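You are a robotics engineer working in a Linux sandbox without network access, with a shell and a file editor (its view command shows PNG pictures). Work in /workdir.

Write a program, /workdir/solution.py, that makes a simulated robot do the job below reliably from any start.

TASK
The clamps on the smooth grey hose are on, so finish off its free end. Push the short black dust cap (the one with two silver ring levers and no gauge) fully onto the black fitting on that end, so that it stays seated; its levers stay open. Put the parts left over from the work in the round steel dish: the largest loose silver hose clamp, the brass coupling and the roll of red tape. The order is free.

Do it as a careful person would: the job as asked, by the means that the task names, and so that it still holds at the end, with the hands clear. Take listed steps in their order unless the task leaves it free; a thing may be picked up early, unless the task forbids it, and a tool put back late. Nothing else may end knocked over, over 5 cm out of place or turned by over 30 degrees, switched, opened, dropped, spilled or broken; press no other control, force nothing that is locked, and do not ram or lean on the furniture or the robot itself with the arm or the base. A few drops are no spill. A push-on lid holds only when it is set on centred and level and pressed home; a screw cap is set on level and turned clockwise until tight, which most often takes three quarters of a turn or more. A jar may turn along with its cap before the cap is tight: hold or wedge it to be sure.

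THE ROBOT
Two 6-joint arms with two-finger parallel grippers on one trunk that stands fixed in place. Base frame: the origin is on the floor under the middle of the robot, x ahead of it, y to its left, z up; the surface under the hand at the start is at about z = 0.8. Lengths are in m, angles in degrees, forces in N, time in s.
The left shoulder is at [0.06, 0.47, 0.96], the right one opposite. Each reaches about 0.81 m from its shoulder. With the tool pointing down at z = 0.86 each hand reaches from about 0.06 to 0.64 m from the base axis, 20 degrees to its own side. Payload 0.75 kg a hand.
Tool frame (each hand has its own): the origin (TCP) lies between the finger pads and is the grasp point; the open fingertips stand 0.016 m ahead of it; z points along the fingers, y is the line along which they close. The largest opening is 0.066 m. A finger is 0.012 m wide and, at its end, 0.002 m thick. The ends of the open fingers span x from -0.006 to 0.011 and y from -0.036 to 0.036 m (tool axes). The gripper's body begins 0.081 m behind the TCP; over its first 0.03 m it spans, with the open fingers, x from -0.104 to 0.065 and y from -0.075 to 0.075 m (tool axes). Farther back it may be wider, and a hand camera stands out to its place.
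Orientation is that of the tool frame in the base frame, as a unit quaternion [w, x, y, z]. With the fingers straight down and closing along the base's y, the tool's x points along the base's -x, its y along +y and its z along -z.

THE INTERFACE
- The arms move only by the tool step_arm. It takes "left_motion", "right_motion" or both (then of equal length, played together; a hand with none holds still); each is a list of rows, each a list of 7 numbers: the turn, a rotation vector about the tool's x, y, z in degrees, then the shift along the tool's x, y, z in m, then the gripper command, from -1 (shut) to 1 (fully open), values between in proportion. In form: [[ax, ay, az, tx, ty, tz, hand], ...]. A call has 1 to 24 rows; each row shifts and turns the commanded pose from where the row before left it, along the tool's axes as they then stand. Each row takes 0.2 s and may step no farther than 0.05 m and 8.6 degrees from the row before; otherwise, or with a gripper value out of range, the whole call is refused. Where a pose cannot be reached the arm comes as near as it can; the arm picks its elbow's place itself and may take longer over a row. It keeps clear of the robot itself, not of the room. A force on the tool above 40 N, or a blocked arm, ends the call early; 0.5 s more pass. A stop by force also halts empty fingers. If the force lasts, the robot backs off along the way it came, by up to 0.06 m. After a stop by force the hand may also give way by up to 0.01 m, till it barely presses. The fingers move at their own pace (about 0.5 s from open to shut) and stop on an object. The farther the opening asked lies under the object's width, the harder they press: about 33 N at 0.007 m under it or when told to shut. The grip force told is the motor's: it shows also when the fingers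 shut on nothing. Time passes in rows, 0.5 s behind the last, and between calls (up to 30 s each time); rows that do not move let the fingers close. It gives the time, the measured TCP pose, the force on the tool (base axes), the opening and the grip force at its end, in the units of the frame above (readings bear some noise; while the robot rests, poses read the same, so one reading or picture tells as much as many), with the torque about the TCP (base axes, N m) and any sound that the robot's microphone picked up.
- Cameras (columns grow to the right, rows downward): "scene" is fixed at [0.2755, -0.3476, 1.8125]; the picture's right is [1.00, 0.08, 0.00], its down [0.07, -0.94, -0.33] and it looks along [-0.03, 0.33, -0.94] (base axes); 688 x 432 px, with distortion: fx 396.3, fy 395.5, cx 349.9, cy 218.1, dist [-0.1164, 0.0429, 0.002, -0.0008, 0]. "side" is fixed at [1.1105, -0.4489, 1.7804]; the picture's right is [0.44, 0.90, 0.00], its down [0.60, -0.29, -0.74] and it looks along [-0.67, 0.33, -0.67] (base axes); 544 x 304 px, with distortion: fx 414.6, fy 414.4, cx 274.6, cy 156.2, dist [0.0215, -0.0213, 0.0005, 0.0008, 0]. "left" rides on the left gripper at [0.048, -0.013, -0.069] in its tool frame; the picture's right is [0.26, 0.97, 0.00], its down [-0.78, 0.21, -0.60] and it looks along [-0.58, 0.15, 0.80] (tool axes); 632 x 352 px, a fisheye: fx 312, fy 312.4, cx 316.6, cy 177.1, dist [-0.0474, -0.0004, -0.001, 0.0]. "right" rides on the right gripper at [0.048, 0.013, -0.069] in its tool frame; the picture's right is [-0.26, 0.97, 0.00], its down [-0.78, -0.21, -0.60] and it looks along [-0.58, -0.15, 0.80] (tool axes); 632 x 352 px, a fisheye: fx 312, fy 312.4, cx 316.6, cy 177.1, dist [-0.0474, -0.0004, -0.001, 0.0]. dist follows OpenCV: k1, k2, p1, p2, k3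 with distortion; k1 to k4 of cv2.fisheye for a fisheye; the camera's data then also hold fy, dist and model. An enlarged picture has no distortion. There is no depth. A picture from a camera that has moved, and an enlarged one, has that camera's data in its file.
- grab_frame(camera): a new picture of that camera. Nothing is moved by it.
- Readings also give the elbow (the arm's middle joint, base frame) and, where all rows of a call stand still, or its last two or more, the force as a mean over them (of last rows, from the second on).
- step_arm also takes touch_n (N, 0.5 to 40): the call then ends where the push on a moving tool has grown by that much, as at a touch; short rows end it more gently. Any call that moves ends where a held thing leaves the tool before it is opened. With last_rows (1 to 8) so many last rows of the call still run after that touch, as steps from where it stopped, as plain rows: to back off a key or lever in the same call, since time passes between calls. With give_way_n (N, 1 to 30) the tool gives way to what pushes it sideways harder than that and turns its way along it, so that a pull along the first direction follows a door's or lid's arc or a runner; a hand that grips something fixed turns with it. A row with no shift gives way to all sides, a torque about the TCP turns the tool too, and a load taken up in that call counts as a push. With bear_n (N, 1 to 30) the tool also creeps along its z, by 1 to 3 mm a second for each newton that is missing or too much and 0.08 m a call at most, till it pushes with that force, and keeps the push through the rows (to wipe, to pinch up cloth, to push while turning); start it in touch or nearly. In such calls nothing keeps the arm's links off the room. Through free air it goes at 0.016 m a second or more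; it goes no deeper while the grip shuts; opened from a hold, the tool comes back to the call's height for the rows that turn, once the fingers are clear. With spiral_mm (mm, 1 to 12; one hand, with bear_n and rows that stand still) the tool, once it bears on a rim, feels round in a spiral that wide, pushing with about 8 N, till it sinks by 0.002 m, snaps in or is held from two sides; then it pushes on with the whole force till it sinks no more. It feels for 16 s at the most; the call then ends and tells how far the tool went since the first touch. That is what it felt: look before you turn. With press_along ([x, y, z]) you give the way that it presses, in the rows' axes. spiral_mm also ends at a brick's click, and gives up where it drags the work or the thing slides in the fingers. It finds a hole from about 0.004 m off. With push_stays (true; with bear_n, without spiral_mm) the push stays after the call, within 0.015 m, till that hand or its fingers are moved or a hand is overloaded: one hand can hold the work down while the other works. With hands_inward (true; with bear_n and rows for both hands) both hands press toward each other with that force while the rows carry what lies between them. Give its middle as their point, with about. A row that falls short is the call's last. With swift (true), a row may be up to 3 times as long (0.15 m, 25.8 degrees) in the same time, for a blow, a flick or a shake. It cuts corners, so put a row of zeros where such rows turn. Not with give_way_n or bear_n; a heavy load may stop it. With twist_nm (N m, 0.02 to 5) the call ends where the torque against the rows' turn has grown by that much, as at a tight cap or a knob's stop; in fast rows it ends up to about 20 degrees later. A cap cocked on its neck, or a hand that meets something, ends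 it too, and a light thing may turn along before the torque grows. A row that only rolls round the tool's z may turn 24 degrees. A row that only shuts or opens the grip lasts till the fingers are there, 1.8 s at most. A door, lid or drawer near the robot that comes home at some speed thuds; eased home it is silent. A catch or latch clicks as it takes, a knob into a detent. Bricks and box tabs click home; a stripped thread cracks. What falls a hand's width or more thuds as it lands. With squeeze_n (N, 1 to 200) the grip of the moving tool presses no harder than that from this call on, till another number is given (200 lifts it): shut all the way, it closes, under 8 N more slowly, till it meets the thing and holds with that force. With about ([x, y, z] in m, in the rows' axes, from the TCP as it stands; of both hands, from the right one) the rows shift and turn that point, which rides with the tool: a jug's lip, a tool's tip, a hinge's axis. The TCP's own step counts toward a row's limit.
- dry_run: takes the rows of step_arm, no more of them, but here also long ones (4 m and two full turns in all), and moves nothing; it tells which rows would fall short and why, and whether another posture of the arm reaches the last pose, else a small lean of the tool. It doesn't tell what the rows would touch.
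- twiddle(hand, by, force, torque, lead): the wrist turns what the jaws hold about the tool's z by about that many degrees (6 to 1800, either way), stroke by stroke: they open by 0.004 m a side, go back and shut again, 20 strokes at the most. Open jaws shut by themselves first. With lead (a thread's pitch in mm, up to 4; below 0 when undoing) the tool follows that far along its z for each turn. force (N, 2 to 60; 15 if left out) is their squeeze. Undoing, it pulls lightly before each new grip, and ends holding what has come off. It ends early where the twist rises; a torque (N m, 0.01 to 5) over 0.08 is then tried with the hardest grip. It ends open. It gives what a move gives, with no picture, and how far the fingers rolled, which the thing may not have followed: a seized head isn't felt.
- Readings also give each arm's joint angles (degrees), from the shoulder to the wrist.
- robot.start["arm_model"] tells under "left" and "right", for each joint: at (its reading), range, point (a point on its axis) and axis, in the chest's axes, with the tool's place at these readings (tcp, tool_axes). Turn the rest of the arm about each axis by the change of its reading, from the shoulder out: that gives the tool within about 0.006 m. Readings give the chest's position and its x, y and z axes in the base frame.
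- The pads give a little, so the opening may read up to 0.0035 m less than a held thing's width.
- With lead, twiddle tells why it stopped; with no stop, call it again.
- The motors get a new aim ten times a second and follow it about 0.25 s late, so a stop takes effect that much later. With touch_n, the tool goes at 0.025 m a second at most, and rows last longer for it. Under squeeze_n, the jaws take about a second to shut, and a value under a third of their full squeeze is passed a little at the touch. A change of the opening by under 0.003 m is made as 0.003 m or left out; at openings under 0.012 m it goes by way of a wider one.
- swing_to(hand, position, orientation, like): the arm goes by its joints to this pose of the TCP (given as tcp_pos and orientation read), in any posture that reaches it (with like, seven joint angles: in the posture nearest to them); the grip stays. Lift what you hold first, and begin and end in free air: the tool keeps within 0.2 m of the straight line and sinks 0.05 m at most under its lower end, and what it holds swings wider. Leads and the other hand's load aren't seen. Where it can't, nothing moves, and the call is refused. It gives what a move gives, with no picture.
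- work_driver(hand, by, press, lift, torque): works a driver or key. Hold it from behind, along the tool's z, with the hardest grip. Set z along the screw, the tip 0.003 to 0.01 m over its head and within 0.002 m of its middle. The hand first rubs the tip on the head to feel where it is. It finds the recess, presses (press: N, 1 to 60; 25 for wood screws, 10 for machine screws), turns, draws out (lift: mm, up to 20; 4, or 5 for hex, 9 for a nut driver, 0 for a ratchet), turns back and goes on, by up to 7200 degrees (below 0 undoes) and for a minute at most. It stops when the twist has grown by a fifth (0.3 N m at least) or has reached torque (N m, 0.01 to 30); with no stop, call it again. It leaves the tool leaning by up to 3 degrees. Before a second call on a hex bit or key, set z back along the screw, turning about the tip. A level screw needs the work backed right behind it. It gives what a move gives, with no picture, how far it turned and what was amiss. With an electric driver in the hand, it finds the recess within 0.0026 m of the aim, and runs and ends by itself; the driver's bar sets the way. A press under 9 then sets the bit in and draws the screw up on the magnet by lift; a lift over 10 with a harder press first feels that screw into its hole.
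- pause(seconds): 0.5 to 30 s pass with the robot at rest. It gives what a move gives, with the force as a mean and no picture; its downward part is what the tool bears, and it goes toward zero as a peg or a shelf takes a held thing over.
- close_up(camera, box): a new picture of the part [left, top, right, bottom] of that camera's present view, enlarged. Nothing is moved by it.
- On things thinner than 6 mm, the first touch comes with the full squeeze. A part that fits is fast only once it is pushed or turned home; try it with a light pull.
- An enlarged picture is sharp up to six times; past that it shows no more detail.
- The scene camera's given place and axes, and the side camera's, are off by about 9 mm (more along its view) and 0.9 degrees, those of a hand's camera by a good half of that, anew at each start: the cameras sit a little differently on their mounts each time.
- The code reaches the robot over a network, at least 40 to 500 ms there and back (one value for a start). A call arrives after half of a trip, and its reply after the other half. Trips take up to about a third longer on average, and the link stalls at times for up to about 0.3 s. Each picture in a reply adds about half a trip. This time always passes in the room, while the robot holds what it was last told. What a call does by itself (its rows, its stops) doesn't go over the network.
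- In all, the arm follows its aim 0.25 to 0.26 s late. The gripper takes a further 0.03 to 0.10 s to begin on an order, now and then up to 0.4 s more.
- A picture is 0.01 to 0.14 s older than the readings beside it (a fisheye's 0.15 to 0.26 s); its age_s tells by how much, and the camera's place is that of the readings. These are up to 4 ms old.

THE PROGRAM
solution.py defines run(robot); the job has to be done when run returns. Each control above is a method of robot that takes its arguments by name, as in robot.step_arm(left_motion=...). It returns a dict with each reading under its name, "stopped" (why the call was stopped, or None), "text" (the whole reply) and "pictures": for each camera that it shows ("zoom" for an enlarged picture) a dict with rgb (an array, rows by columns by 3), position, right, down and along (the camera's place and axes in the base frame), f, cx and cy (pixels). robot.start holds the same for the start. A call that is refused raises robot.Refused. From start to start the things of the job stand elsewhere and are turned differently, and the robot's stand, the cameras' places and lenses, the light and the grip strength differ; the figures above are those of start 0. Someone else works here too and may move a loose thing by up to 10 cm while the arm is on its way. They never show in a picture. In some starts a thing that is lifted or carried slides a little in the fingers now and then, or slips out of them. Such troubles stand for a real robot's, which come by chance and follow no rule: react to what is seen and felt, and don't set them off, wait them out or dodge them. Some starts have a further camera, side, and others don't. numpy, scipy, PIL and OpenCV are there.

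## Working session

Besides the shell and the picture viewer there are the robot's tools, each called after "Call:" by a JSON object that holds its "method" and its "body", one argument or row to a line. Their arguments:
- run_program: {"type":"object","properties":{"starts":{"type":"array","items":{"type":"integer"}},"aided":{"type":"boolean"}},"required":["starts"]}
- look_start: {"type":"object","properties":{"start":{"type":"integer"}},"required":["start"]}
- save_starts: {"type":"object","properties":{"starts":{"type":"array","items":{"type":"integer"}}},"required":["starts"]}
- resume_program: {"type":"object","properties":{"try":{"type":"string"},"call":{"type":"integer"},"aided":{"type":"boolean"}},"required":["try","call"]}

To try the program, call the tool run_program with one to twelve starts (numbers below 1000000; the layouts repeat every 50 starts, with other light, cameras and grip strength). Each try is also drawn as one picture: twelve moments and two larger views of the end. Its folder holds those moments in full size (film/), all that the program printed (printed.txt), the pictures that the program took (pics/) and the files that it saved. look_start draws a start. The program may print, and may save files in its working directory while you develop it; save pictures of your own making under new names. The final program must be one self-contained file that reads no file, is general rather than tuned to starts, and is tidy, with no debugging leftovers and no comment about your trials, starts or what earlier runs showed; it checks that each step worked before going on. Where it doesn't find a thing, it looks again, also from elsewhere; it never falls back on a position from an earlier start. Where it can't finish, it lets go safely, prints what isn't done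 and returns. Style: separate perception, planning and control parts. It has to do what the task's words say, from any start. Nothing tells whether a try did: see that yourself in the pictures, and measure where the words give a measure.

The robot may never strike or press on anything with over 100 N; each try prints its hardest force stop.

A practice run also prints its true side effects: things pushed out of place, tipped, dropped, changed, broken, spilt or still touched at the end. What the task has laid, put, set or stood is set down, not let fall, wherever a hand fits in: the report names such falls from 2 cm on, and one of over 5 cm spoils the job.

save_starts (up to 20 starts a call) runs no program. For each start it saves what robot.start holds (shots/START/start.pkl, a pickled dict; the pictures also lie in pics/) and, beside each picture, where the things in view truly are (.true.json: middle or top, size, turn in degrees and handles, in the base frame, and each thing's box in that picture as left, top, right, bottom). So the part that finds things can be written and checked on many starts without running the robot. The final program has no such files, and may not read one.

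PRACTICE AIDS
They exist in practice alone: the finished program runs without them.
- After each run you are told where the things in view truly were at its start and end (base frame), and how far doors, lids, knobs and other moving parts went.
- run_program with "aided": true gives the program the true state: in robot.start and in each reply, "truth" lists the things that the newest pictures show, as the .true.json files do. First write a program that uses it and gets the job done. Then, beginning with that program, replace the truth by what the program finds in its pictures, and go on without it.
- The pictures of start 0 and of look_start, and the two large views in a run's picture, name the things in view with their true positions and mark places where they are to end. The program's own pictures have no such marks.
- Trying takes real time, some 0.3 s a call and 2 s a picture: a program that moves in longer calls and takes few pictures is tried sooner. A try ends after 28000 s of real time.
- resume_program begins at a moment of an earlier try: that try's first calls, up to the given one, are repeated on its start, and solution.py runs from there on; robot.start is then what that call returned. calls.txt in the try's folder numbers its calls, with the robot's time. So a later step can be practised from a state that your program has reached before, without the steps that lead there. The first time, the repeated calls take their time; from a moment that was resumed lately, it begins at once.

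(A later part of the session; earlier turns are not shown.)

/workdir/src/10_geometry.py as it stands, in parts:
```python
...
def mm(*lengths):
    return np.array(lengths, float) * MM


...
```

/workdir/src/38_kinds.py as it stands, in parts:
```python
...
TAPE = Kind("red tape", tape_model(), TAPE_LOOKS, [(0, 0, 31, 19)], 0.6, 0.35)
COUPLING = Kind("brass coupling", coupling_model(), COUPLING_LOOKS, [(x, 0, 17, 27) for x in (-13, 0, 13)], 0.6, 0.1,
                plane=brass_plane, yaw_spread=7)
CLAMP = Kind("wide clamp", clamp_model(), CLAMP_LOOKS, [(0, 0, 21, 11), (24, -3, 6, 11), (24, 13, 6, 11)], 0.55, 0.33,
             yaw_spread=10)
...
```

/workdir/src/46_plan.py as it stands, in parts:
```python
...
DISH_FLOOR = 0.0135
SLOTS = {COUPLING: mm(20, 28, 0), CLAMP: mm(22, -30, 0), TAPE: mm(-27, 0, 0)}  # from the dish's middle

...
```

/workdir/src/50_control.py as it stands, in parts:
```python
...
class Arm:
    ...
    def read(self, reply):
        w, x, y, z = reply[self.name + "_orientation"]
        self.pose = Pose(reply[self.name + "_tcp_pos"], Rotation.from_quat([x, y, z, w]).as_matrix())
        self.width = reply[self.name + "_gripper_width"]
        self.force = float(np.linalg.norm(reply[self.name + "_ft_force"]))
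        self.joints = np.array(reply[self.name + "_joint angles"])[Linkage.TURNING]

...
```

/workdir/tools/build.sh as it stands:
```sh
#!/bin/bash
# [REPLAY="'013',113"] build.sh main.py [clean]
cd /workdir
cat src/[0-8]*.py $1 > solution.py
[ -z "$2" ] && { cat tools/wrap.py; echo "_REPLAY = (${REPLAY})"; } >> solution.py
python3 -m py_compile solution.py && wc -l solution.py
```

```bash
cd /workdir && cat src/50_control.py src/55_sight.py src/60_handling.py
```

```text
# ---------------------------------------------------------------------------
# Control: the arms and cameras
# ---------------------------------------------------------------------------

FULL_OPENING = 0.066


class Mishap(Exception):
    """A step did not work out."""


@dataclass
class Load:
    """What a hand holds: its pose in the tool frame, its width, and the hand poses that it was brought by."""

    kind: Kind
    held: Pose
    width: float
    trail: list


class Arm:
    """What is known of one arm: its readings, the pose that it was last told, its load and where its camera sits."""

    def __init__(self, name, start):
        self.name = name
        self.side = 1 if name == "left" else -1
        chest = Pose(start["chest position"], np.transpose(start["chest axes"]))
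        self.linkage = Linkage(start["arm_model"][name], chest)
        self.shoulder = chest((0.06, 0.47 * self.side, 0))
        self.opening, self.load = FULL_OPENING, None
        self.read(start)
        self.aim = self.pose
        self.mount = self.pose.inv() @ View(start["pictures"][name]).pose
        self.mount_error = Pose()

    def read(self, reply):
        w, x, y, z = reply[self.name + "_orientation"]
        self.pose = Pose(reply[self.name + "_tcp_pos"], Rotation.from_quat([x, y, z, w]).as_matrix())
        self.width = reply[self.name + "_gripper_width"]
        self.force = float(np.linalg.norm(reply[self.name + "_ft_force"]))
        self.joints = np.array(reply[self.name + "_joint angles"])[Linkage.TURNING]

    def strain(self):
        return self.linkage.strain(self.joints, self.pose, self.aim)

    def has(self, kind):
        return self.load is not None and self.load.kind is kind

    def carried(self):
        return self.pose @ self.load.held

    def fingers(self):
        return [(part, self.pose) for part in fingers_model(self.width)]

    def row(self, a, b):
        step = (a.inv() @ b).vector()
        return [*np.degrees(step[3:]).tolist(), *step[:3].tolist(), 2 * self.opening / FULL_OPENING - 1]


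def shares(start, goal, pace):
    """Even shares of a way, in steps of at most the pace and of what a row may turn."""
    distance, angle = start.gap_to(goal)
    count = max(1, int(np.ceil(max(distance / pace, angle / 8.0))))
    return np.arange(1, count + 1) / count


def eased(start, goal):
    """A few small steps to the goal, and a rest there."""
    count = max(3, len(shares(start, goal, 0.015)))
    return [start.toward(goal, (i + 1) / count) for i in range(count)] + [goal] * 2


class Rig:
    """The robot's arms, cameras and microphone, in the base frame."""

    def __init__(self, robot):
        self.robot = robot
        self.left, self.right = Arm("left", robot.start), Arm("right", robot.start)
        self.arms = {"left": self.left, "right": self.right}
        self.sounds = []

    def other(self, arm):
        return self.left if arm is self.right else self.right

    def ask(self, control, **arguments):
        try:
            reply = getattr(self.robot, control)(**arguments)
        except self.robot.Refused as refusal:
            raise Mishap(f"{control} was refused: {refusal}") from refusal
        self.sounds += re.findall("[a-z]+", str(reply.get("heard", "")))
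        if "left_tcp_pos" in reply:
            for arm in self.arms.values():
                arm.read(reply)
        return reply

    def play(self, paths, **options):
        """Plays a list of poses for each of the arms given; tells why the robot stopped, if it did."""
        count = max(len(path) for path in paths.values())
        for first in range(0, count, 24):
            motions, ends = {}, {}
            for arm, path in paths.items():
                poses = [arm.aim] + (path + path[-1:] * count)[first:min(first + 24, count)]
                motions[arm.name + "_motion"] = [arm.row(a, b) for a, b in zip(poses, poses[1:])]
                ends[arm] = poses[-1]
            reply = self.ask("step_arm", **motions, **options)
            short = reply["stopped"] or "out of reach" in reply["text"]
            for arm in paths:
                arm.aim = arm.pose if short else ends[arm]
            if short:
                return reply["stopped"]
        return None

    def follow(self, paths, **options):
        """Plays paths that nothing should stop, and checks that the hands still have their loads."""
        stopped = self.play(paths, **options)
        for arm in self.arms.values():
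            if arm.load and arm.width < 0.5 * arm.load.width:
                name, arm.load = arm.load.kind.name, None
                raise Mishap(f"the {name} slipped out of the {arm.name} hand")
        if stopped:
            raise Mishap(stopped)

    def move(self, arm, *goals, pace=0.035):
        starts = (arm.aim, *goals)
        self.follow({arm: [a.toward(b, share) for a, b in zip(starts, goals) for share in shares(a, b, pace)]})

    def travel(self, goals):
        """Takes arms through free air to their goals, minding which way the wrists turn."""
        paths = {}
        for arm, goal in goals.items():
            marks = [swing(arm, arm.aim, goal, share) for share in (0, 0.5, 1)]
            count = 2 * max(len(shares(a, b, 0.035)) for a, b in zip(marks, marks[1:])) + 1
            paths[arm] = [swing(arm, arm.aim, goal, (i + 1) / count) for i in range(count)]
        self.follow(paths)

    def lead(self, arm, goal, within=0.002, tries=5):
        """Leads the soft arm on, by what it still lacks, until it reads the goal."""
        for attempt in range(tries):
            distance, angle = arm.pose.gap_to(goal)
            resting_on_something = attempt and arm.aim.p[2] < arm.pose.p[2] - 0.012
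            if (distance < within and angle < 1.5) or resting_on_something:
                return
            step = arm.pose.toward(goal, 1.0 if attempt == 0 or distance > 0.005 else 0.7)
            aim = Pose(arm.aim.p + step.p - arm.pose.p, step.R @ arm.pose.R.T @ arm.aim.R)
            ahead, turned = goal.gap_to(aim)
            self.move(arm, goal.toward(aim, min(1.0, 0.035 / (ahead + 1e-9), 8 / (turned + 1e-9))), pace=0.012)

    def set_opening(self, arm, opening):
        if opening != arm.opening:
            arm.opening = float(opening)
            self.follow({arm: [arm.aim] * 3})

    def corrected(self, view, camera):
        """Corrects a view's pose for how a hand's camera really sits."""
        if camera in self.arms:
            arm = self.arms[camera]
            view.pose = arm.pose @ arm.mount_error.inv() @ arm.pose.inv() @ view.pose
        return view

    def lens(self, camera):
        """The camera's whole view as it stands now, without a new picture."""
        view = View(self.robot.start["pictures"][camera])
        if camera in self.arms:
            view.pose = self.arms[camera].pose @ self.arms[camera].mount
        return self.corrected(view, camera)

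    def fixed_cameras(self):
        return [camera for camera in ("scene", "side") if camera in self.robot.start["pictures"]]

    def picture(self, camera):
        return self.corrected(View(self.ask("grab_frame", camera=camera)["pictures"][camera]), camera)

    def close_up(self, camera, points):
        """An enlargement of the square round these points, moved to lie within the camera's picture."""
        lens = self.lens(camera)
        size = np.array([lens.width, lens.height])
        pixels = np.clip(lens.project(points), 0, size)
        low, high = pixels.min(0), pixels.max(0)
        half = int(np.clip((high - low).max() / 2, 30, size.min() // 2))
        u, v = np.clip(np.round((low + high) / 2), half, size - half).astype(int).tolist()
        reply = self.ask("close_up", camera=camera, box=[u - half, v - half, u + half, v + half])
        return self.corrected(View(reply["pictures"]["zoom"]), camera)


# ---------------------------------------------------------------------------
# Control: looking, and keeping track of where things lie
# ---------------------------------------------------------------------------

class Sight:
    """Takes pictures and keeps the last seen pose of each thing on the bench."""

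    TILES = [((0.16, y, BENCH), (0.68, y + 0.46, BENCH)) for y in (-0.46, -0.21, 0.04)]

    def __init__(self, rig):
        self.rig = rig
        self.places = {}

    def calibrate(self, arm):
        """Finds how the hand's camera sits, by the fingers in its picture."""
        view = self.rig.picture(arm.name)
        fitter = Fitter(fingers_model(arm.width), EdgeImage(view, grey_plane(view)), arm.pose,
                        (4, 3, 4.5, 0.5, 0.5, 0.5))
        seen, score = fitter.solve(8)
        if score > 0.2:
            arm.mount_error = arm.mount_error @ arm.pose.inv() @ seen

    def possible(self, kind, points):
        """Whether the thing, still to be dealt with, may be at these points."""
        left, right = (apart(points, arm.shoulder) for arm in (self.rig.left, self.rig.right))
        if kind is FITTING:
            return right < 0.58
        outside = apart(points, self.places[DISH].p) > 0.07 if kind is not DISH and DISH in self.places else True
        return (np.minimum(left, right) < 0.7) & outside

    def search(self, tops, kinds):
        """Enters the best match of each kind in these top views; gives the kinds not found."""
        for kind in kinds:
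            pose, score = max((top.find(kind.looks, partial(self.possible, kind)) for top in tops), key=lambda f: f[1])
            self.places.pop(kind, None)
            if score >= kind.least_match:
                self.places[kind] = pose @ kind.rest
        return [kind for kind in kinds if kind not in self.places]

    def survey(self, camera, kinds):
        """Searches the whole bench with a fixed camera."""
        tops = [TopView(self.rig.close_up(camera, list(product(*zip(low, high)))), low, high)
                for low, high in self.TILES]
        return self.search(tops, kinds)

    def top_view(self, arm, middle, radius):
        hidden = [(pose @ part.pose)(part.corners) for part, pose in arm.fingers()
                  if isinstance(part, Prism) and part.weight]
        return TopView(self.rig.picture(arm.name), middle - radius, middle + radius, hidden)

    def spot(self, arm, kind):
        """Finds a thing with a hand's camera near where it was last seen, and its neighbours with it."""
        last = self.places[kind]
        top = self.top_view(arm, last.p, 0.22)

        def near(other, radius):
            pose, score = top.find(other.looks, lambda points: self.possible(other, points)
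                                   & (apart(points, self.places[other].p) < radius))
            return pose @ other.rest if score >= other.least_match else None

        found = near(kind, 0.15)
        if found is None:
            raise Mishap(f"the {kind.name} is not where it was seen")
        shift = (found.p - last.p) * (1, 1, 0) * (apart(found.p, last.p) < 0.045)
        for other in (CAP, *LEFTOVERS):
            if other is not kind and other in self.places and apart(self.places[other].p, found.p) < 0.2:
                self.places[other] = near(other, 0.12) or self.places[other].shifted(shift)
        self.places[kind] = found

    def match(self, arm, kind, parts, guess, spreads, others, least):
        """The pose of a model near a guess, from an enlarged picture."""
        others = arm.fingers() + [(part, pose) for other, pose in others for part in other.parts]
        for widening in (1, 2):
            spreads = widening * np.array(spreads, float)
            points = guess(Outline(parts, guess, self.rig.lens(arm.name), others).points)[::5]
            if len(points) < 5:
                break
            margin = ball(np.zeros(3), (4 + 1.5 * spreads[:3].max()) * MM)
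            view = self.rig.close_up(arm.name, np.concatenate(points[:, None] + margin))
            fitter = Fitter(parts, EdgeImage(view, kind.plane(view)), guess, spreads, others)
            pose, score = fitter.solve(blur=max(1.0, spreads[:3].max() / 6))
            if score >= least:
                return pose
        raise Mishap(f"the {arm.name} hand lost sight of the {kind.name}")

    def fit(self, arm, kind, guess, spreads, others=()):
        return self.match(arm, kind, kind.parts, guess, spreads, others, kind.least_fit)

    def fit_held(self, arm, holder, guess, spreads, others=()):
        """The pose of the other hand's load, fitted together with that hand's fingers."""
        kind = holder.load.kind
        parts = kind.parts + placed(fingers_model(holder.width), holder.load.held.inv())
        return self.match(arm, kind, parts, guess, spreads, others, 0.7 * kind.least_fit)

    def refit_load(self, arm, spreads, others=()):
        """Looks how the load has slid and turned in the fingers; the spreads are in the tool's axes."""
        load = arm.load
        moved = self.match(arm, load.kind, placed(load.kind.parts, load.held), arm.pose, spreads, others,
                           load.kind.least_fit)
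        load.held = arm.pose.inv() @ moved @ load.held

    def obstacles(self, but):
        return footprints({kind: pose for kind, pose in self.places.items() if kind is not but})


# ---------------------------------------------------------------------------
# Control: taking things and setting them down
# ---------------------------------------------------------------------------

CARRY_HEIGHT = BENCH + 0.115


class Handler:
    """Finds loose things, takes them off the bench and sets them down."""

    def __init__(self, rig, sight):
        self.rig, self.sight = rig, sight
        self.contents = {}
        self.vacated = []

    def rise(self, arm):
        """Draws the hand back along its fingers, and up to where it may travel."""
        if arm.pose.p[2] < CARRY_HEIGHT - 0.02:
            clear = backed(arm.aim, 0.045)
            high = clear.shifted(max(CARRY_HEIGHT - clear.p[2], 0) * UP)
            self.rig.move(arm, within_reach(arm, clear), within_reach(arm, high), pace=0.018)

    def park(self, *arms):
        away = [arm for arm in arms if arm.aim.gap_to(parked(arm))[0] > 0.03]
        for arm in away:
            self.rise(arm)
        if away:
            self.rig.travel({arm: parked(arm) for arm in away})

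    def look_round(self, wanted, optional=()):
        """Surveys the bench; what is wanted and not seen is looked for again from elsewhere."""
        rig, sight = self.rig, self.sight
        self.park(*(arm for arm in rig.arms.values() if not arm.has(CAP)))
        missing = [kind for kind in KINDS if kind in (*wanted, *optional) and not rig.left.has(kind)]
        for camera in rig.fixed_cameras():
            missing = [kind for kind in sight.survey(camera, missing) if kind in wanted] if missing else []
        for arm, y in product(rig.arms.values(), (0.28, 0.08)):
            if missing and not arm.load:
                middle = np.array([0.4, y * arm.side, BENCH])
                rig.set_opening(arm, FULL_OPENING)
                rig.travel({arm: lookout(arm, middle, 0.09, 0.26)})
                missing = sight.search([sight.top_view(arm, middle, 0.3)], missing)
                self.park(arm)

    def inspect(self, arm, kind):
        """Goes and looks where exactly a thing lies."""
        if kind not in self.sight.places:
            raise Mishap(f"the {kind.name} was not found")
        self.rise(arm)
        self.rig.set_opening(arm, FULL_OPENING)
        point = self.sight.places[kind].p
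        # The hose ends beside a wall, so the hand keeps back from there.
        goal = lookout(arm, point + mm(0, 10, 0), 0.12) if kind is FITTING else lookout(arm, point)
        self.rig.travel({arm: goal})
        self.sight.spot(arm, kind)

    def holds(self, arm, kind, grip):
        return plan_holds(arm, grip, self.sight.places[kind], self.sight.obstacles(but=kind))

    def close_on(self, arm, kind, grip, hold):
        """Comes down on a thing in stages, looking at each, and shuts the fingers on it."""
        pose = self.sight.places[kind]
        for attempt in range(3):
            for height, spread, tilt in ((0.03, 8, 4), (0.01, 3, 2), (0.0, 3, 2)):
                pose = self.sight.fit(arm, kind, pose, (spread,) * 3 + (tilt, tilt, kind.yaw_spread * tilt / 4))
                self.rig.lead(arm, backed(pose @ hold, height or 0.0007 * attempt))
            self.rig.set_opening(arm, 0)
            if grip.widths[0] < arm.width < grip.widths[1]:
                break
            self.rig.set_opening(arm, grip.opening)
        else:
            raise Mishap(f"the {arm.name} hand missed the {kind.name}")
        held = arm.pose.inv() @ pose
        arm.load = Load(kind, held.shifted((0, -held(hold.p)[1], 0)), arm.width, [arm.pose])

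    def take(self, arm, kind, grip, hold):
        self.rig.set_opening(arm, grip.opening)
        self.rig.travel({arm: within_reach(arm, backed(self.sight.places[kind] @ hold, 0.065))})
        self.close_on(arm, kind, grip, hold)
        self.vacated.append(kind.cylinders(self.sight.places.pop(kind)))
        self.rise(arm)

    def let_go(self, arm, wider):
        width, arm.load = arm.load.width, None
        self.rig.set_opening(arm, min(width + wider, FULL_OPENING))

    def lower(self, arm, goal):
        """Lowers the load until it rests; tells whether that is at the goal."""
        self.rig.travel({arm: within_reach(arm, goal.shifted(0.065 * UP))})
        for height in (0.03, 0.012, 0.0):
            self.rig.lead(arm, goal.shifted(height * UP), 0.0025, 3)
            if arm.pose.p[2] > goal.p[2] + height + 0.008:
                return False
        return True

    def leave(self, arm, wider):
        """Lets the load go and draws back; gives the pose that it was left in."""
        pose = arm.carried()
        self.let_go(arm, wider)
        self.rise(arm)
        return pose

    def put_on_bench(self, arm, goal):
        kind = arm.load.kind
        if not self.lower(arm, goal):
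            raise Mishap(f"something is under the {kind.name}")
        pose = self.leave(arm, 0.014)
        self.sight.places[kind] = frame(np.r_[pose.p[:2], BENCH], pose.R[:, 0] * (1, 1, 0)) @ kind.rest

    def put_back(self, arm):
        """Sets the load down where it was taken."""
        self.rise(arm)
        self.lower(arm, arm.load.trail[0])
        self.leave(arm, 0.014)

    def fetch(self, arm, kind, grip):
        """Gets a thing into this hand; where it lies badly for that, the other hand first sets it elsewhere."""
        sight, helper = self.sight, self.rig.other(arm)
        if kind not in sight.places:
            raise Mishap(f"the {kind.name} was not found")
        for _ in range(4):
            worker = arm if self.holds(arm, kind, grip) or not self.holds(helper, kind, GRIPS[kind]) else helper
            self.park(self.rig.other(worker))
            self.inspect(worker, kind)
            holds = self.holds(arm, kind, grip) if worker is arm else None
            if holds:
                return self.take(arm, kind, grip, holds[0])
            bench = np.concatenate([sight.obstacles(but=FITTING), *self.vacated])
            relay = plan_relay(worker, arm, kind, sight.places[kind], grip, bench, sight.obstacles(but=kind))
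            if relay:
                self.take(worker, kind, GRIPS[kind], relay[0])
                self.put_on_bench(worker, (relay[1] @ worker.load.held.inv()).shifted(-0.002 * UP))
        raise Mishap(f"the {kind.name} is out of reach")

    def find_dish(self, arm):
        """Goes to the dish and looks where that stands now."""
        sight = self.sight
        for _ in range(3):
            if DISH in sight.places:
                self.rig.travel({arm: lookout(arm, sight.places[DISH].p, 0.025, 0.14)})
                load = [(arm.load.kind, arm.carried())] if arm.load else []
                with suppress(Mishap):
                    sight.places[DISH] = sight.fit(arm, DISH, sight.places[DISH], (18, 18, 6, 2, 2, 1), others=load)
                    return sight.places[DISH]
            self.look_round([DISH])
        raise Mishap("the dish was not found")

    def look_in_dish(self, kinds):
        """Looks whether and where these leftovers lie in the dish."""
        arm = self.rig.left
        self.rig.set_opening(arm, FULL_OPENING)
        middle = self.find_dish(arm).p * (1, 1, 0)
        for kind in kinds:
            spread = 6 if kind in self.contents else 20
            guess = self.contents.pop(kind, Pose((0, 0, BENCH + DISH_FLOOR))).shifted(middle)
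            others = [(other, pose.shifted(middle)) for other, pose in self.contents.items()]
            with suppress(Mishap):
                pose = self.sight.fit(arm, kind, guess, (spread, spread, 3, 3, 3, 2 * spread), others=others)
                if apart(pose.p, middle) < 0.06:
                    self.contents[kind] = pose.shifted(-middle)

    def stow(self, kind):
        """Puts a leftover in the dish."""
        arm = self.rig.left
        if kind in self.sight.places:
            self.fetch(arm, kind, GRIPS[kind])
            dish = self.find_dish(arm)
            goal = plan_drop(arm, arm.load, dish, self.contents)
            if goal is None:
                raise Mishap("the dish is out of reach")
            self.lower(arm, goal)
            self.contents[kind] = self.leave(arm, 0.01).shifted(-dish.p * (1, 1, 0))
        self.look_in_dish([kind])
        if kind not in self.contents:
            raise Mishap(f"the {kind.name} is not seen in the dish")
```

```bash
cd /workdir && cat src/70_capping.py src/90_main.py tools/wrap.py tools/sum.py
```

```text
# ---------------------------------------------------------------------------
# Control: pushing the cap onto the hose's fitting
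# ---------------------------------------------------------------------------

class Capper:
    """The right hand lifts the hose's end and watches; the left pushes the cap onto it."""

    APPROACH_GAPS = mm(28, 21, 15, 10, 6, 3)
    ENTRY_GAPS = mm(-1, -5, -11, -16, -21)
    FORCE_STEPS = (6, 5, 4, 3, 3, 3, 3, 4, 5, 5)
    FORCE_LIMIT = 36
    HOSE_SLIP = (2.5, 2, 2.5, 8, 10, 6)

    def __init__(self, rig, sight, handler):
        self.rig, self.sight, self.handler = rig, sight, handler
        self.left, self.right = rig.left, rig.right
        self.link = Pose()
        self.slack = {}
        self.seen_on = False

    def snapped(self):
        """Whether the cap was heard to snap home, and not to pop off since."""
        return [sound for sound in self.rig.sounds if sound in ("snap", "pop")][-1:] == ["snap"]

    def done(self):
        return self.seen_on and self.snapped()

    def hand_over(self):
        """Takes the cap up with the right hand and passes it, closed end first, to the left."""
        rig, sight, left, right = self.rig, self.sight, self.left, self.right
        self.handler.fetch(right, CAP, HANDOVER_GRIP)
        goal = MEETING @ right.load.held.inv()
        rig.travel({right: goal.turned(turn(MEETING.R[:, 0], np.degrees(np.arcsin(goal.R[2, 1]))), MEETING.p)})
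        sight.refit_load(right, (3, 2, 3, 4, 8, 4))
        cap = right.carried()
        upright, flat = laying_flat(left, end_on(cap))
        rig.set_opening(left, FULL_OPENING)
        rig.travel({left: upright})
        rig.move(left, flat, backed(end_on(cap), 0.09))
        for back, spread, tilt in ((0.045, 10, 5), (0.015, 4, 3), (0.0, 3, 2)):
            cap = sight.fit_held(left, right, cap, (spread,) * 3 + (tilt,) * 3)
            rig.lead(left, backed(end_on(cap), back))
        rig.set_opening(left, 0)
        if not HANDOVER_GRIP.widths[0] < left.width < HANDOVER_GRIP.widths[1]:
            raise Mishap("the left hand missed the cap")
        left.load = Load(CAP, left.pose.inv() @ cap, left.width, right.load.trail)
        self.handler.let_go(right, 0.022)
        rig.move(right, backed(right.pose, 0.10), pace=0.015)
        rig.move(left, backed(left.aim, 0.12))
        sight.refit_load(left, (2, 2, 2, 3, 5, 3))

    def take_hose(self):
        self.handler.inspect(self.right, FITTING)
        hand = self.sight.places[FITTING] @ HOSE_HOLD
        self.rig.set_opening(self.right, HOSE_GRIP.opening)
        self.rig.travel({self.right: within_reach(self.right, hand.shifted(mm(-60, 40, 110)))})
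        self.rig.move(self.right, within_reach(self.right, hand.shifted(mm(-10, 15, 60))))
        self.handler.close_on(self.right, FITTING, HOSE_GRIP, HOSE_HOLD)
        self.sight.refit_load(self.right, self.HOSE_SLIP)

    def draw_hose(self):
        right = self.right
        for goal in plan_draw(self.left, right.pose, right.carried()):
            right.load.trail.append(goal)
            self.rig.lead(right, goal, 0.005)
            self.sight.refit_load(right, self.HOSE_SLIP)

    def measure(self, spread=3, refit=False):
        """The plug's and the cap's poses as the right hand's camera has them, and the cap's mouth from the tip."""
        left, right = self.left, self.right
        cap = self.sight.fit_held(right, left, self.link @ left.carried(), (spread,) * 3 + (1 + spread / 2.5,) * 3,
                                  [(FITTING, right.carried())])
        self.link = cap @ left.carried().inv()
        if refit:
            self.sight.refit_load(right, (1, 1, 1, 2, 2, 2), [(CAP, cap)])
        return right.carried(), cap, right.carried().inv()(cap.p)

    def advance(self, gap, plug, cap, mouth):
        """Moves the cap on to this gap, steering it onto the plug's axis while it is still off the plug."""
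        steering = 0.9 * (mouth[0] > -0.003)
        shift = plug.R @ ((gap, 0, 0) - mouth * (1, steering, steering))
        goal, back = self.left.aim, self.link.R.T
        if gap >= 0.015:
            goal = goal.turned(back @ turn_onto(cap.R[:, 0], -plug.R[:, 0]) @ back.T, self.left.carried().p)
        self.rig.follow({self.left: eased(self.left.aim, goal.shifted(back @ shift))})

    def insert(self):
        """Brings the cap over the plug in one run forward, as the joints stick where they turn back."""
        left, plug = self.left, self.right.carried()
        self.rig.move(left, self.link.inv() @ facing(plug, 0.075) @ left.load.held.inv())
        self.rig.lead(left, self.link.inv() @ facing(plug, 0.042) @ left.load.held.inv(), 0.004, 2)
        plug, cap, mouth = self.measure(10)
        for step, gap in enumerate(self.APPROACH_GAPS):
            self.advance(gap, plug, cap, mouth)
            plug, cap, mouth = self.measure(refit=step == 2)
        for _ in range(3):
            if np.hypot(*mouth[1:]) > 0.0012 and mouth[0] > 0.001:
                self.advance(mouth[0] - 0.0007, plug, cap, mouth)
                plug, cap, mouth = self.measure()
        for gap in self.ENTRY_GAPS:
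            if mouth[0] > -0.014:
                self.slack = {arm: arm.strain() for arm in (left, self.right)}
            self.advance(gap, plug, cap, mouth)
            plug, cap, mouth = self.measure(refit=gap in self.ENTRY_GAPS[1::2])
            if mouth[0] > gap + 0.008:
                break
        return mouth[0] < -0.014

    def bear(self, forces):
        """Strains both arms' joints so that cap and plug bear on each other along their axis."""
        paths = {}
        for arm, middle, share in ((self.left, (-0.85, 0.1), (1, 1, 1, 0.5, 0.5, 0.5)),
                                   (self.right, (-1.4, -0.3), (1, 0.4, 0.7, 1, 1, 1))):
            part, strain = arm.carried(), self.slack[arm] * (1, 0, 0, 1, 0.3, 1)
            strain[1:3] = middle
            strain += arm.linkage.strain_for(arm.joints, forces[arm] * part.R[:, 0], part.p - arm.pose.p) * share
            paths[arm] = eased(arm.aim, arm.linkage.strained(arm.joints, arm.pose, strain))
        self.rig.play(paths)

    def press_home(self):
        """Bears harder until the cap snaps home; an arm near its force limit mostly just holds, by its friction."""
        forces = {self.left: 8.0, self.right: 8.0}
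        self.bear(forces)
        for step in self.FORCE_STEPS:
            if not self.snapped():
                forces = {arm: force + np.clip(self.FORCE_LIMIT - arm.force, 0.5, step) for arm, force in forces.items()}
                self.bear(forces)
        self.bear(dict.fromkeys(forces, 0.0))
        return self.snapped()

    def part_hands(self):
        """Takes the plug straight back from the left hand, which would sag if it moved first, and then that hand."""
        left, right = self.left, self.right
        if right.has(FITTING):
            self.rig.move(right, right.aim.shifted(-0.04 * right.carried().R[:, 0] + 0.012 * UP), pace=0.008)
        self.rig.move(left, backed(left.aim, 0.02).shifted(0.02 * UP), backed(left.aim, 0.12), pace=0.02)

    def lay_hose_back(self):
        right = self.right
        rest, *trail = right.load.trail
        for goal in reversed(trail[:2]):
            self.rig.lead(right, goal, 0.005, 2)
        self.rig.lead(right, rest.shifted(0.001 * UP), 0.003, 4)
        self.handler.let_go(right, 0.022)
        self.leave_hose()

    def leave_hose(self):
        clear = backed(self.right.aim, 0.065)
        self.rig.move(self.right, within_reach(self.right, clear), pace=0.015)
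        self.rig.move(self.right, within_reach(self.right, clear.shifted(mm(-80, 30, 50))))

    def stand_left_up(self):
        """Brings the left hand back to pointing down."""
        if lean(self.left.pose) > 45:
            upright, flat = laying_flat(self.left, self.left.pose)
            self.rig.move(self.left, flat, upright)

    def put_cap_down(self):
        """Lays the cap from the left hand on the bench, mouth first and as flat as the hand can go."""
        left = self.left
        self.stand_left_up()
        spot = (left.load.trail[0].p + mm(0, 40, 0)) * (1, 1, 0) + (BENCH + 0.062) * UP
        self.handler.lower(left, hand_pose(spot, homeward(left, spot) - 90, 0, -45))
        self.handler.leave(left, FULL_OPENING)

    def withdraw(self):
        """Gets the hands away from each other and from the hose, which is laid back; the left may keep the cap."""
        left, right = self.left, self.right
        if left.has(CAP) and self.snapped():
            self.handler.let_go(left, FULL_OPENING)
        if not left.load and lean(left.pose) > 45:
            self.rig.set_opening(left, FULL_OPENING)
        if lean(left.pose) > 45 and apart(left.pose.p, right.pose.p) < 0.16:
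            self.part_hands()
        if right.has(FITTING):
            self.lay_hose_back()
        elif FITTING in self.sight.places and apart(right.pose.p, self.sight.places[FITTING].p) < 0.09:
            self.leave_hose()
        if not left.load:
            self.stand_left_up()

    def fit_cap(self):
        """Pushes the cap home on the hose's fitting."""
        left, right = self.left, self.right
        places = self.sight.places
        if self.snapped() and (CAP not in places or FITTING not in places or apart(places[CAP].p, places[FITTING].p) < 0.06):
            self.seen_on = True
            return
        self.rig.sounds.clear()
        if not left.has(CAP):
            self.hand_over()
        self.take_hose()
        self.draw_hose()
        for _ in range(4):
            if self.insert() and self.press_home():
                break
            self.part_hands()
            self.rig.lead(right, right.load.trail[-1], 0.005)
            self.sight.refit_load(right, self.HOSE_SLIP)
        else:
            raise Mishap("the cap did not go home")
        seat = right.carried().inv() @ self.link @ left.carried()
        self.handler.let_go(left, FULL_OPENING)
        self.part_hands()
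        cap = self.sight.fit(right, CAP, right.carried() @ seat, (3, 3, 3, 3, 3, 3), others=[(FITTING, right.carried())])
        if right.carried().inv()(cap.p)[0] > 0.005 - SEAT_DEPTH or not self.snapped():
            raise Mishap("the cap did not stay on")
        self.seen_on = True
        self.withdraw()


# ---------------------------------------------------------------------------
# The job
# ---------------------------------------------------------------------------

class Job:
    """Runs the steps, tries again after a mishap and reports what is left undone."""

    PASSES, ATTEMPTS = 2, 3

    def __init__(self, robot):
        self.rig = Rig(robot)
        self.sight = Sight(self.rig)
        self.handler = Handler(self.rig, self.sight)
        self.capper = Capper(self.rig, self.sight, self.handler)

    def undone(self):
        leftovers = [kind for kind in LEFTOVERS if kind not in self.handler.contents]
        return leftovers if self.capper.done() else leftovers + [CAP]

    def persist(self, step, *arguments):
        """Runs a step of tidying up, once more where it is stopped."""
        for _ in range(2):
            with suppress(Mishap):
                return step(*arguments)

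    def empty_hands(self, keep_cap):
        left, right = self.rig.left, self.rig.right
        self.persist(self.capper.withdraw)
        for arm in (right, left):
            if arm is left and arm.has(CAP):
                if not keep_cap:
                    self.persist(self.capper.put_cap_down)
            elif arm.load:
                self.persist(self.handler.put_back, arm)

    def attempt(self, kind, look):
        """One try at a leftover or the cap; tells whether it worked."""
        try:
            if look:
                needed = [kind, FITTING] if kind is CAP else [kind]
                unknown = [fixture for fixture in (DISH, FITTING) if fixture not in self.sight.places]
                self.handler.look_round(needed + unknown, self.undone())
            if kind is CAP:
                self.capper.fit_cap()
            else:
                self.handler.stow(kind)
            return True
        except Mishap as mishap:
            print(f"While dealing with the {kind.name}: {mishap}.")
            self.empty_hands(keep_cap=True)
            return False

    def do(self):
        for arm in self.rig.arms.values():
            self.persist(self.sight.calibrate, arm)
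        look = True
        for _ in range(self.PASSES):
            for kind in self.undone():
                for _ in range(self.ATTEMPTS):
                    look = not self.attempt(kind, look or kind not in self.sight.places and not self.rig.left.load)
                    if not look:
                        break
            self.empty_hands(keep_cap=False)
            self.persist(self.handler.park, self.rig.right)
            self.persist(self.handler.look_in_dish, list(self.handler.contents))
            look = True
            if not self.undone():
                break
        self.persist(self.handler.park, self.rig.left, self.rig.right)
        for kind in self.undone():
            print("Not done: the", kind.name, "is not seated on the fitting." if kind is CAP else "is not seen in the dish.")


def run(robot):
    Job(robot).do()


import pickle as _pickle
import builtins as _b
_dbg = []
def print(*a, **k):
    _dbg.append(' '.join(str(x) for x in a))
    if _dbg[-1].startswith(('While', 'Not done')): _b.print(_dbg[-1][:160])

class _Rec:
    def __init__(s, robot):
        s._r = robot; s.start = robot.start; s.Refused = robot.Refused; s.n = 0; s.old = []
        if _REPLAY:
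            s.old = _load(*_REPLAY); s.start = s.old[0][2]
        s.log = [('start', {}, _slim(s.start))]
    def __getattr__(s, name):
        def f(**k):
            if len(s.log) < len(s.old):
                n0, k0, r = s.old[len(s.log)]
                assert n0 == name and (name != 'step_arm' or all(np.allclose(k0[m], k[m], atol=1e-6) for m in k if 'motion' in m)), ('replay differs', len(s.log), n0, name)
            else:
                r = getattr(s._r, name)(**k)
            s.log.append((name, k, _slim(r)))
            if r.get('stopped') or 'out of reach' in r['text'] or 'sound' in r['text'] or 'heard' in r['text']:
                print('   [%d] %s' % (len(s.log) - 1, name), (r.get('stopped') or '')[:90], [l[:150] for l in r['text'].split('\n') if not l.startswith(('left_', 'right_', 'chest', 'clock', 'left joints', 'right joints', 'stop'))])
            return r
        return f
def _slim(r):
    r = dict(r)
    r['pictures'] = {c: {k: v for k, v in p.items() if k != 'rgb'} for c, p in r.get('pictures', {}).items()}
    return r
_run = run
def run(robot):
    np.set_printoptions(precision=4, suppress=True, linewidth=170)
    rec = _Rec(robot)
    try:
        _run(rec)
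    except Exception:
        import traceback; _dbg.append(traceback.format_exc()); _b.print(traceback.format_exc()[-600:])
    finally:
        open('dbg.txt', 'w').write('\n'.join(_dbg) + '\n')
        _pickle.dump(rec.log, open('log.pkl', 'wb'))
_shots = [0]
def note(view, items, guess=None, pose=None, score=0, tag=''):
    im = (255 * (view.rgb[..., ::-1] / 255.) ** 0.6).astype(np.uint8).copy()
    for j, (parts, where, others) in enumerate(items):
        o = Outline(parts, where, view, others)
        for p in view.project(where(o.points))[::2]:
            cv2.circle(im, (int(round(p[0])), int(round(p[1]))), 1, [(0, 255, 0), (255, 100, 255), (255, 255, 0)][j % 3], -1)
    _shots[0] += 1
    cv2.putText(im, '%d %s %.2f' % (_shots[0], tag, score), (4, 22), 0, 0.7, (0, 255, 255), 2)
    cv2.imwrite('fit%03d.jpg' % _shots[0], im)
    if guess is not None:
        d = (guess.inv() @ pose).vector()
        print('  fit%d %s score %.2f moved' % (_shots[0], tag, score), np.round(d[:3] * 1000, 1), np.round(np.degrees(d[3:]), 1), 'at', np.round(pose.p, 3), 'yaw %.1f pitch %.1f' % (bearing(pose.R[:, 0]), np.degrees(np.arcsin(pose.R[2, 0]))))

def _load(run, count):
    import glob, os
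    run = glob.glob('/workdir/runs/%s*' % run)[0]
    L = _pickle.load(open(run + '/log.pkl', 'rb'))
    fs = sorted(f for f in glob.glob(run + '/pics/*.png') if not os.path.basename(f).startswith('000_'))
    calls = [r for n, k, r in L[1:] if r['pictures']]
    rgb = lambda f: cv2.imread(f)[..., ::-1].copy()
    for c, p in L[0][2]['pictures'].items(): p['rgb'] = rgb(run + '/pics/000_%s.png' % c)
    keep = {id(r) for n, k, r in L[:count + 1]}
    for f, r in zip(fs[len(fs) - len(calls):], calls):
        if id(r) in keep:
            for p in r['pictures'].values(): p['rgb'] = rgb(f)
    return L[:count + 1]


def _f(x):
    if isinstance(x, Pose): return '(%s y%.0f p%.0f)' % (' '.join('%.3f' % v for v in x.p), bearing(x.R[:, 0]), np.degrees(np.arcsin(np.clip(x.R[2, 0], -1, 1))))
    if isinstance(x, Arm): return x.name[0].upper()
    if isinstance(x, Kind): return x.name.split()[-1]
    if isinstance(x, (list, tuple)): return '[' + ' '.join(_f(v) for v in x) + ']'
    if isinstance(x, float): return '%.3f' % x
    if isinstance(x, np.ndarray): return str(np.round(x * 1000, 1))
    return str(x)[:12] if isinstance(x, (int, str, bool, np.bool_)) or x is None else type(x).__name__
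def _st(a): return '%s p%s off%s w%.1f q%s s%.3f' % (a.name[0].upper(), np.round(a.pose.p, 3), np.round((a.aim.p - a.pose.p) * 1000), a.width * 1000, np.round(a.joints), stretch(a, a.pose))
def _hook(cls, name, after=None, before=True):
    old = getattr(cls, name)
    def new(self, *a, **k):
        rig = getattr(self, 'rig', self); n = len(rig.robot.log) - 1
        if before: print('[%d] %s %s' % (n, name, ' '.join(_f(x) for x in a)))
        try: r = old(self, *a, **k)
        except Mishap as e:
            if not getattr(e, 'told', 0): e.told = 1; print('   MISHAP in', name, str(e)[:150])
            raise
        if after: print('     [%d] %s: %s' % (len(rig.robot.log) - 1, name, after(self, r, *a, **k)))
        return r
    setattr(cls, name, new)
_solve = Fitter.solve
def _solve2(self, *a, **k):
    pose, score = _solve(self, *a, **k)
    note(self.image.view, [(self.parts, pose, self.others)], self.guess, pose, score); return pose, score
Fitter.solve = _solve2
_find = TopView.find
_scores = []
def _find2(self, pattern, allowed):
    pose, score = _find(self, pattern, allowed); _scores.append('%s %.2f' % ([k.name.split()[-1] for k in KINDS if k.looks is pattern][0], score)); return pose, score
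TopView.find = _find2
def _sc():
    best = {}
    for s in _scores: n, v = s.split(); best[n] = max(best.get(n, -9), float(v))
    _scores.clear(); return str(best).replace("'", '')
if 'Sight' in globals():
    _hook(Sight, 'search', lambda s, r, *a: _sc() + ' ' + ' '.join(_f(k) + _f(p) for k, p in s.places.items()), False)
    _hook(Sight, 'spot', lambda s, r, arm, kind: _sc() + _f(s.places[kind]), False)
    for _n in ('look_round', 'inspect', 'stow', 'put_back'): _hook(Handler, _n)
    _hook(Handler, 'close_on', lambda s, r, arm, kind, grip, hold: _st(arm) + ' lean %.0f twist %.0f err %s' % (lean(arm.pose), twist(arm, arm.pose), _f((arm.load.held @ hold).p)), False)
    _hook(Handler, 'let_go', lambda s, r, arm, w: _st(arm), False)
    _hook(Handler, 'lower', lambda s, r, arm, goal: str(r) + _f(goal) + _f(arm.pose.p - goal.p), False)
    _hook(Handler, 'look_in_dish', lambda s, r, kinds: ' '.join(_f(k) + _f(p) for k, p in s.contents.items()), False)
    for _n in ('hand_over', 'insert', 'part_hands', 'lay_hose_back', 'put_cap_down'): _hook(Capper, _n)
    _hook(Capper, 'draw_hose', lambda s, r: _st(s.right) + _f(s.right.carried()) + ' held' + _f(s.right.load.held.p))
    _hook(Capper, 'measure', lambda s, r, *a, **k: 'mouth %s axis %s %s' % (_f(r[2]), np.round(np.degrees((r[0].inv() @ r[1]).R[1:, 0]), 1), _st(s.left)), False)
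    _hook(Capper, 'bear', lambda s, r, f: 'f=%d/%d L%s R%s %s' % (*f.values(), *(np.round([l for l in s.rig.robot.log if 'clock' in l[2]][-1][2][h + '_ft_force']) for h in ('left', 'right')), _st(s.right)), False)
import sys,glob,re
for run in sorted(glob.glob('/workdir/runs/%s*'%sys.argv[1])):
    L=open(run+'/dbg.txt').read().split('\n'); print('==',run.split('/')[-1])
    print('  fits',' '.join('%s'%l.split()[2][1:] for l in L if l.startswith('  fit')))
    print('  ',' | '.join(re.sub(r'.*close_on: (.).* (w[\d.]+) .*lean (\d+).*',r'\1 \2 l\3',l) for l in L if 'close_on:' in l))
    m=[re.search(r'mouth \[(.*?)\]',l).group(1).split() for l in L if 'measure:' in l]; print('   mouth',' '.join('%.0f(%.1f)'%(float(a),(float(b)**2+float(c)**2)**.5) for a,b,c in m))
    print('   bear',' '.join(re.search(r'f=([\d/]+)',l).group(1) for l in L if 'bear:' in l))
    d=[l for l in L if 'look_in_dish' in l]; print('  ',d[-1].strip()[:200] if d else '')
    for l in L:
        if 'MISHAP' in l or 'step_arm' in l and l.startswith('   [') or 'lower: False' in l or 'Error' in l or l.startswith('Not done'): print(l[:190])
```

```bash
cd /workdir && python3 - <<'E'
p='src/46_plan.py'
s=open(p).read()
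s=s.replace("SLOTS = {COUPLING: mm(20, 28, 0), CLAMP: mm(22, -30, 0), TAPE: mm(-27, 0, 0)}","SLOTS = {COUPLING: mm(36, 6, 0), CLAMP: mm(-3, -35, 0), TAPE: mm(-20, 20, 0)}")
open(p,'w').write(s)
E
grep -n SLOTS src/*.py; tools/build.sh src/90_main.py; python3 -c "import solution"
```

```text
src/46_plan.py:9:SLOTS = {COUPLING: mm(36, 6, 0), CLAMP: mm(-3, -35, 0), TAPE: mm(-20, 20, 0)}  # from the dish's middle
src/46_plan.py:159:    reserved = footprints({**contents, TAPE: Pose(SLOTS[TAPE])} if TAPE not in (load.kind, *contents) else contents)
src/46_plan.py:171:        costs += apart(spots + (hand @ load.held).p, SLOTS[load.kind]) / 0.004
1877 solution.py
```

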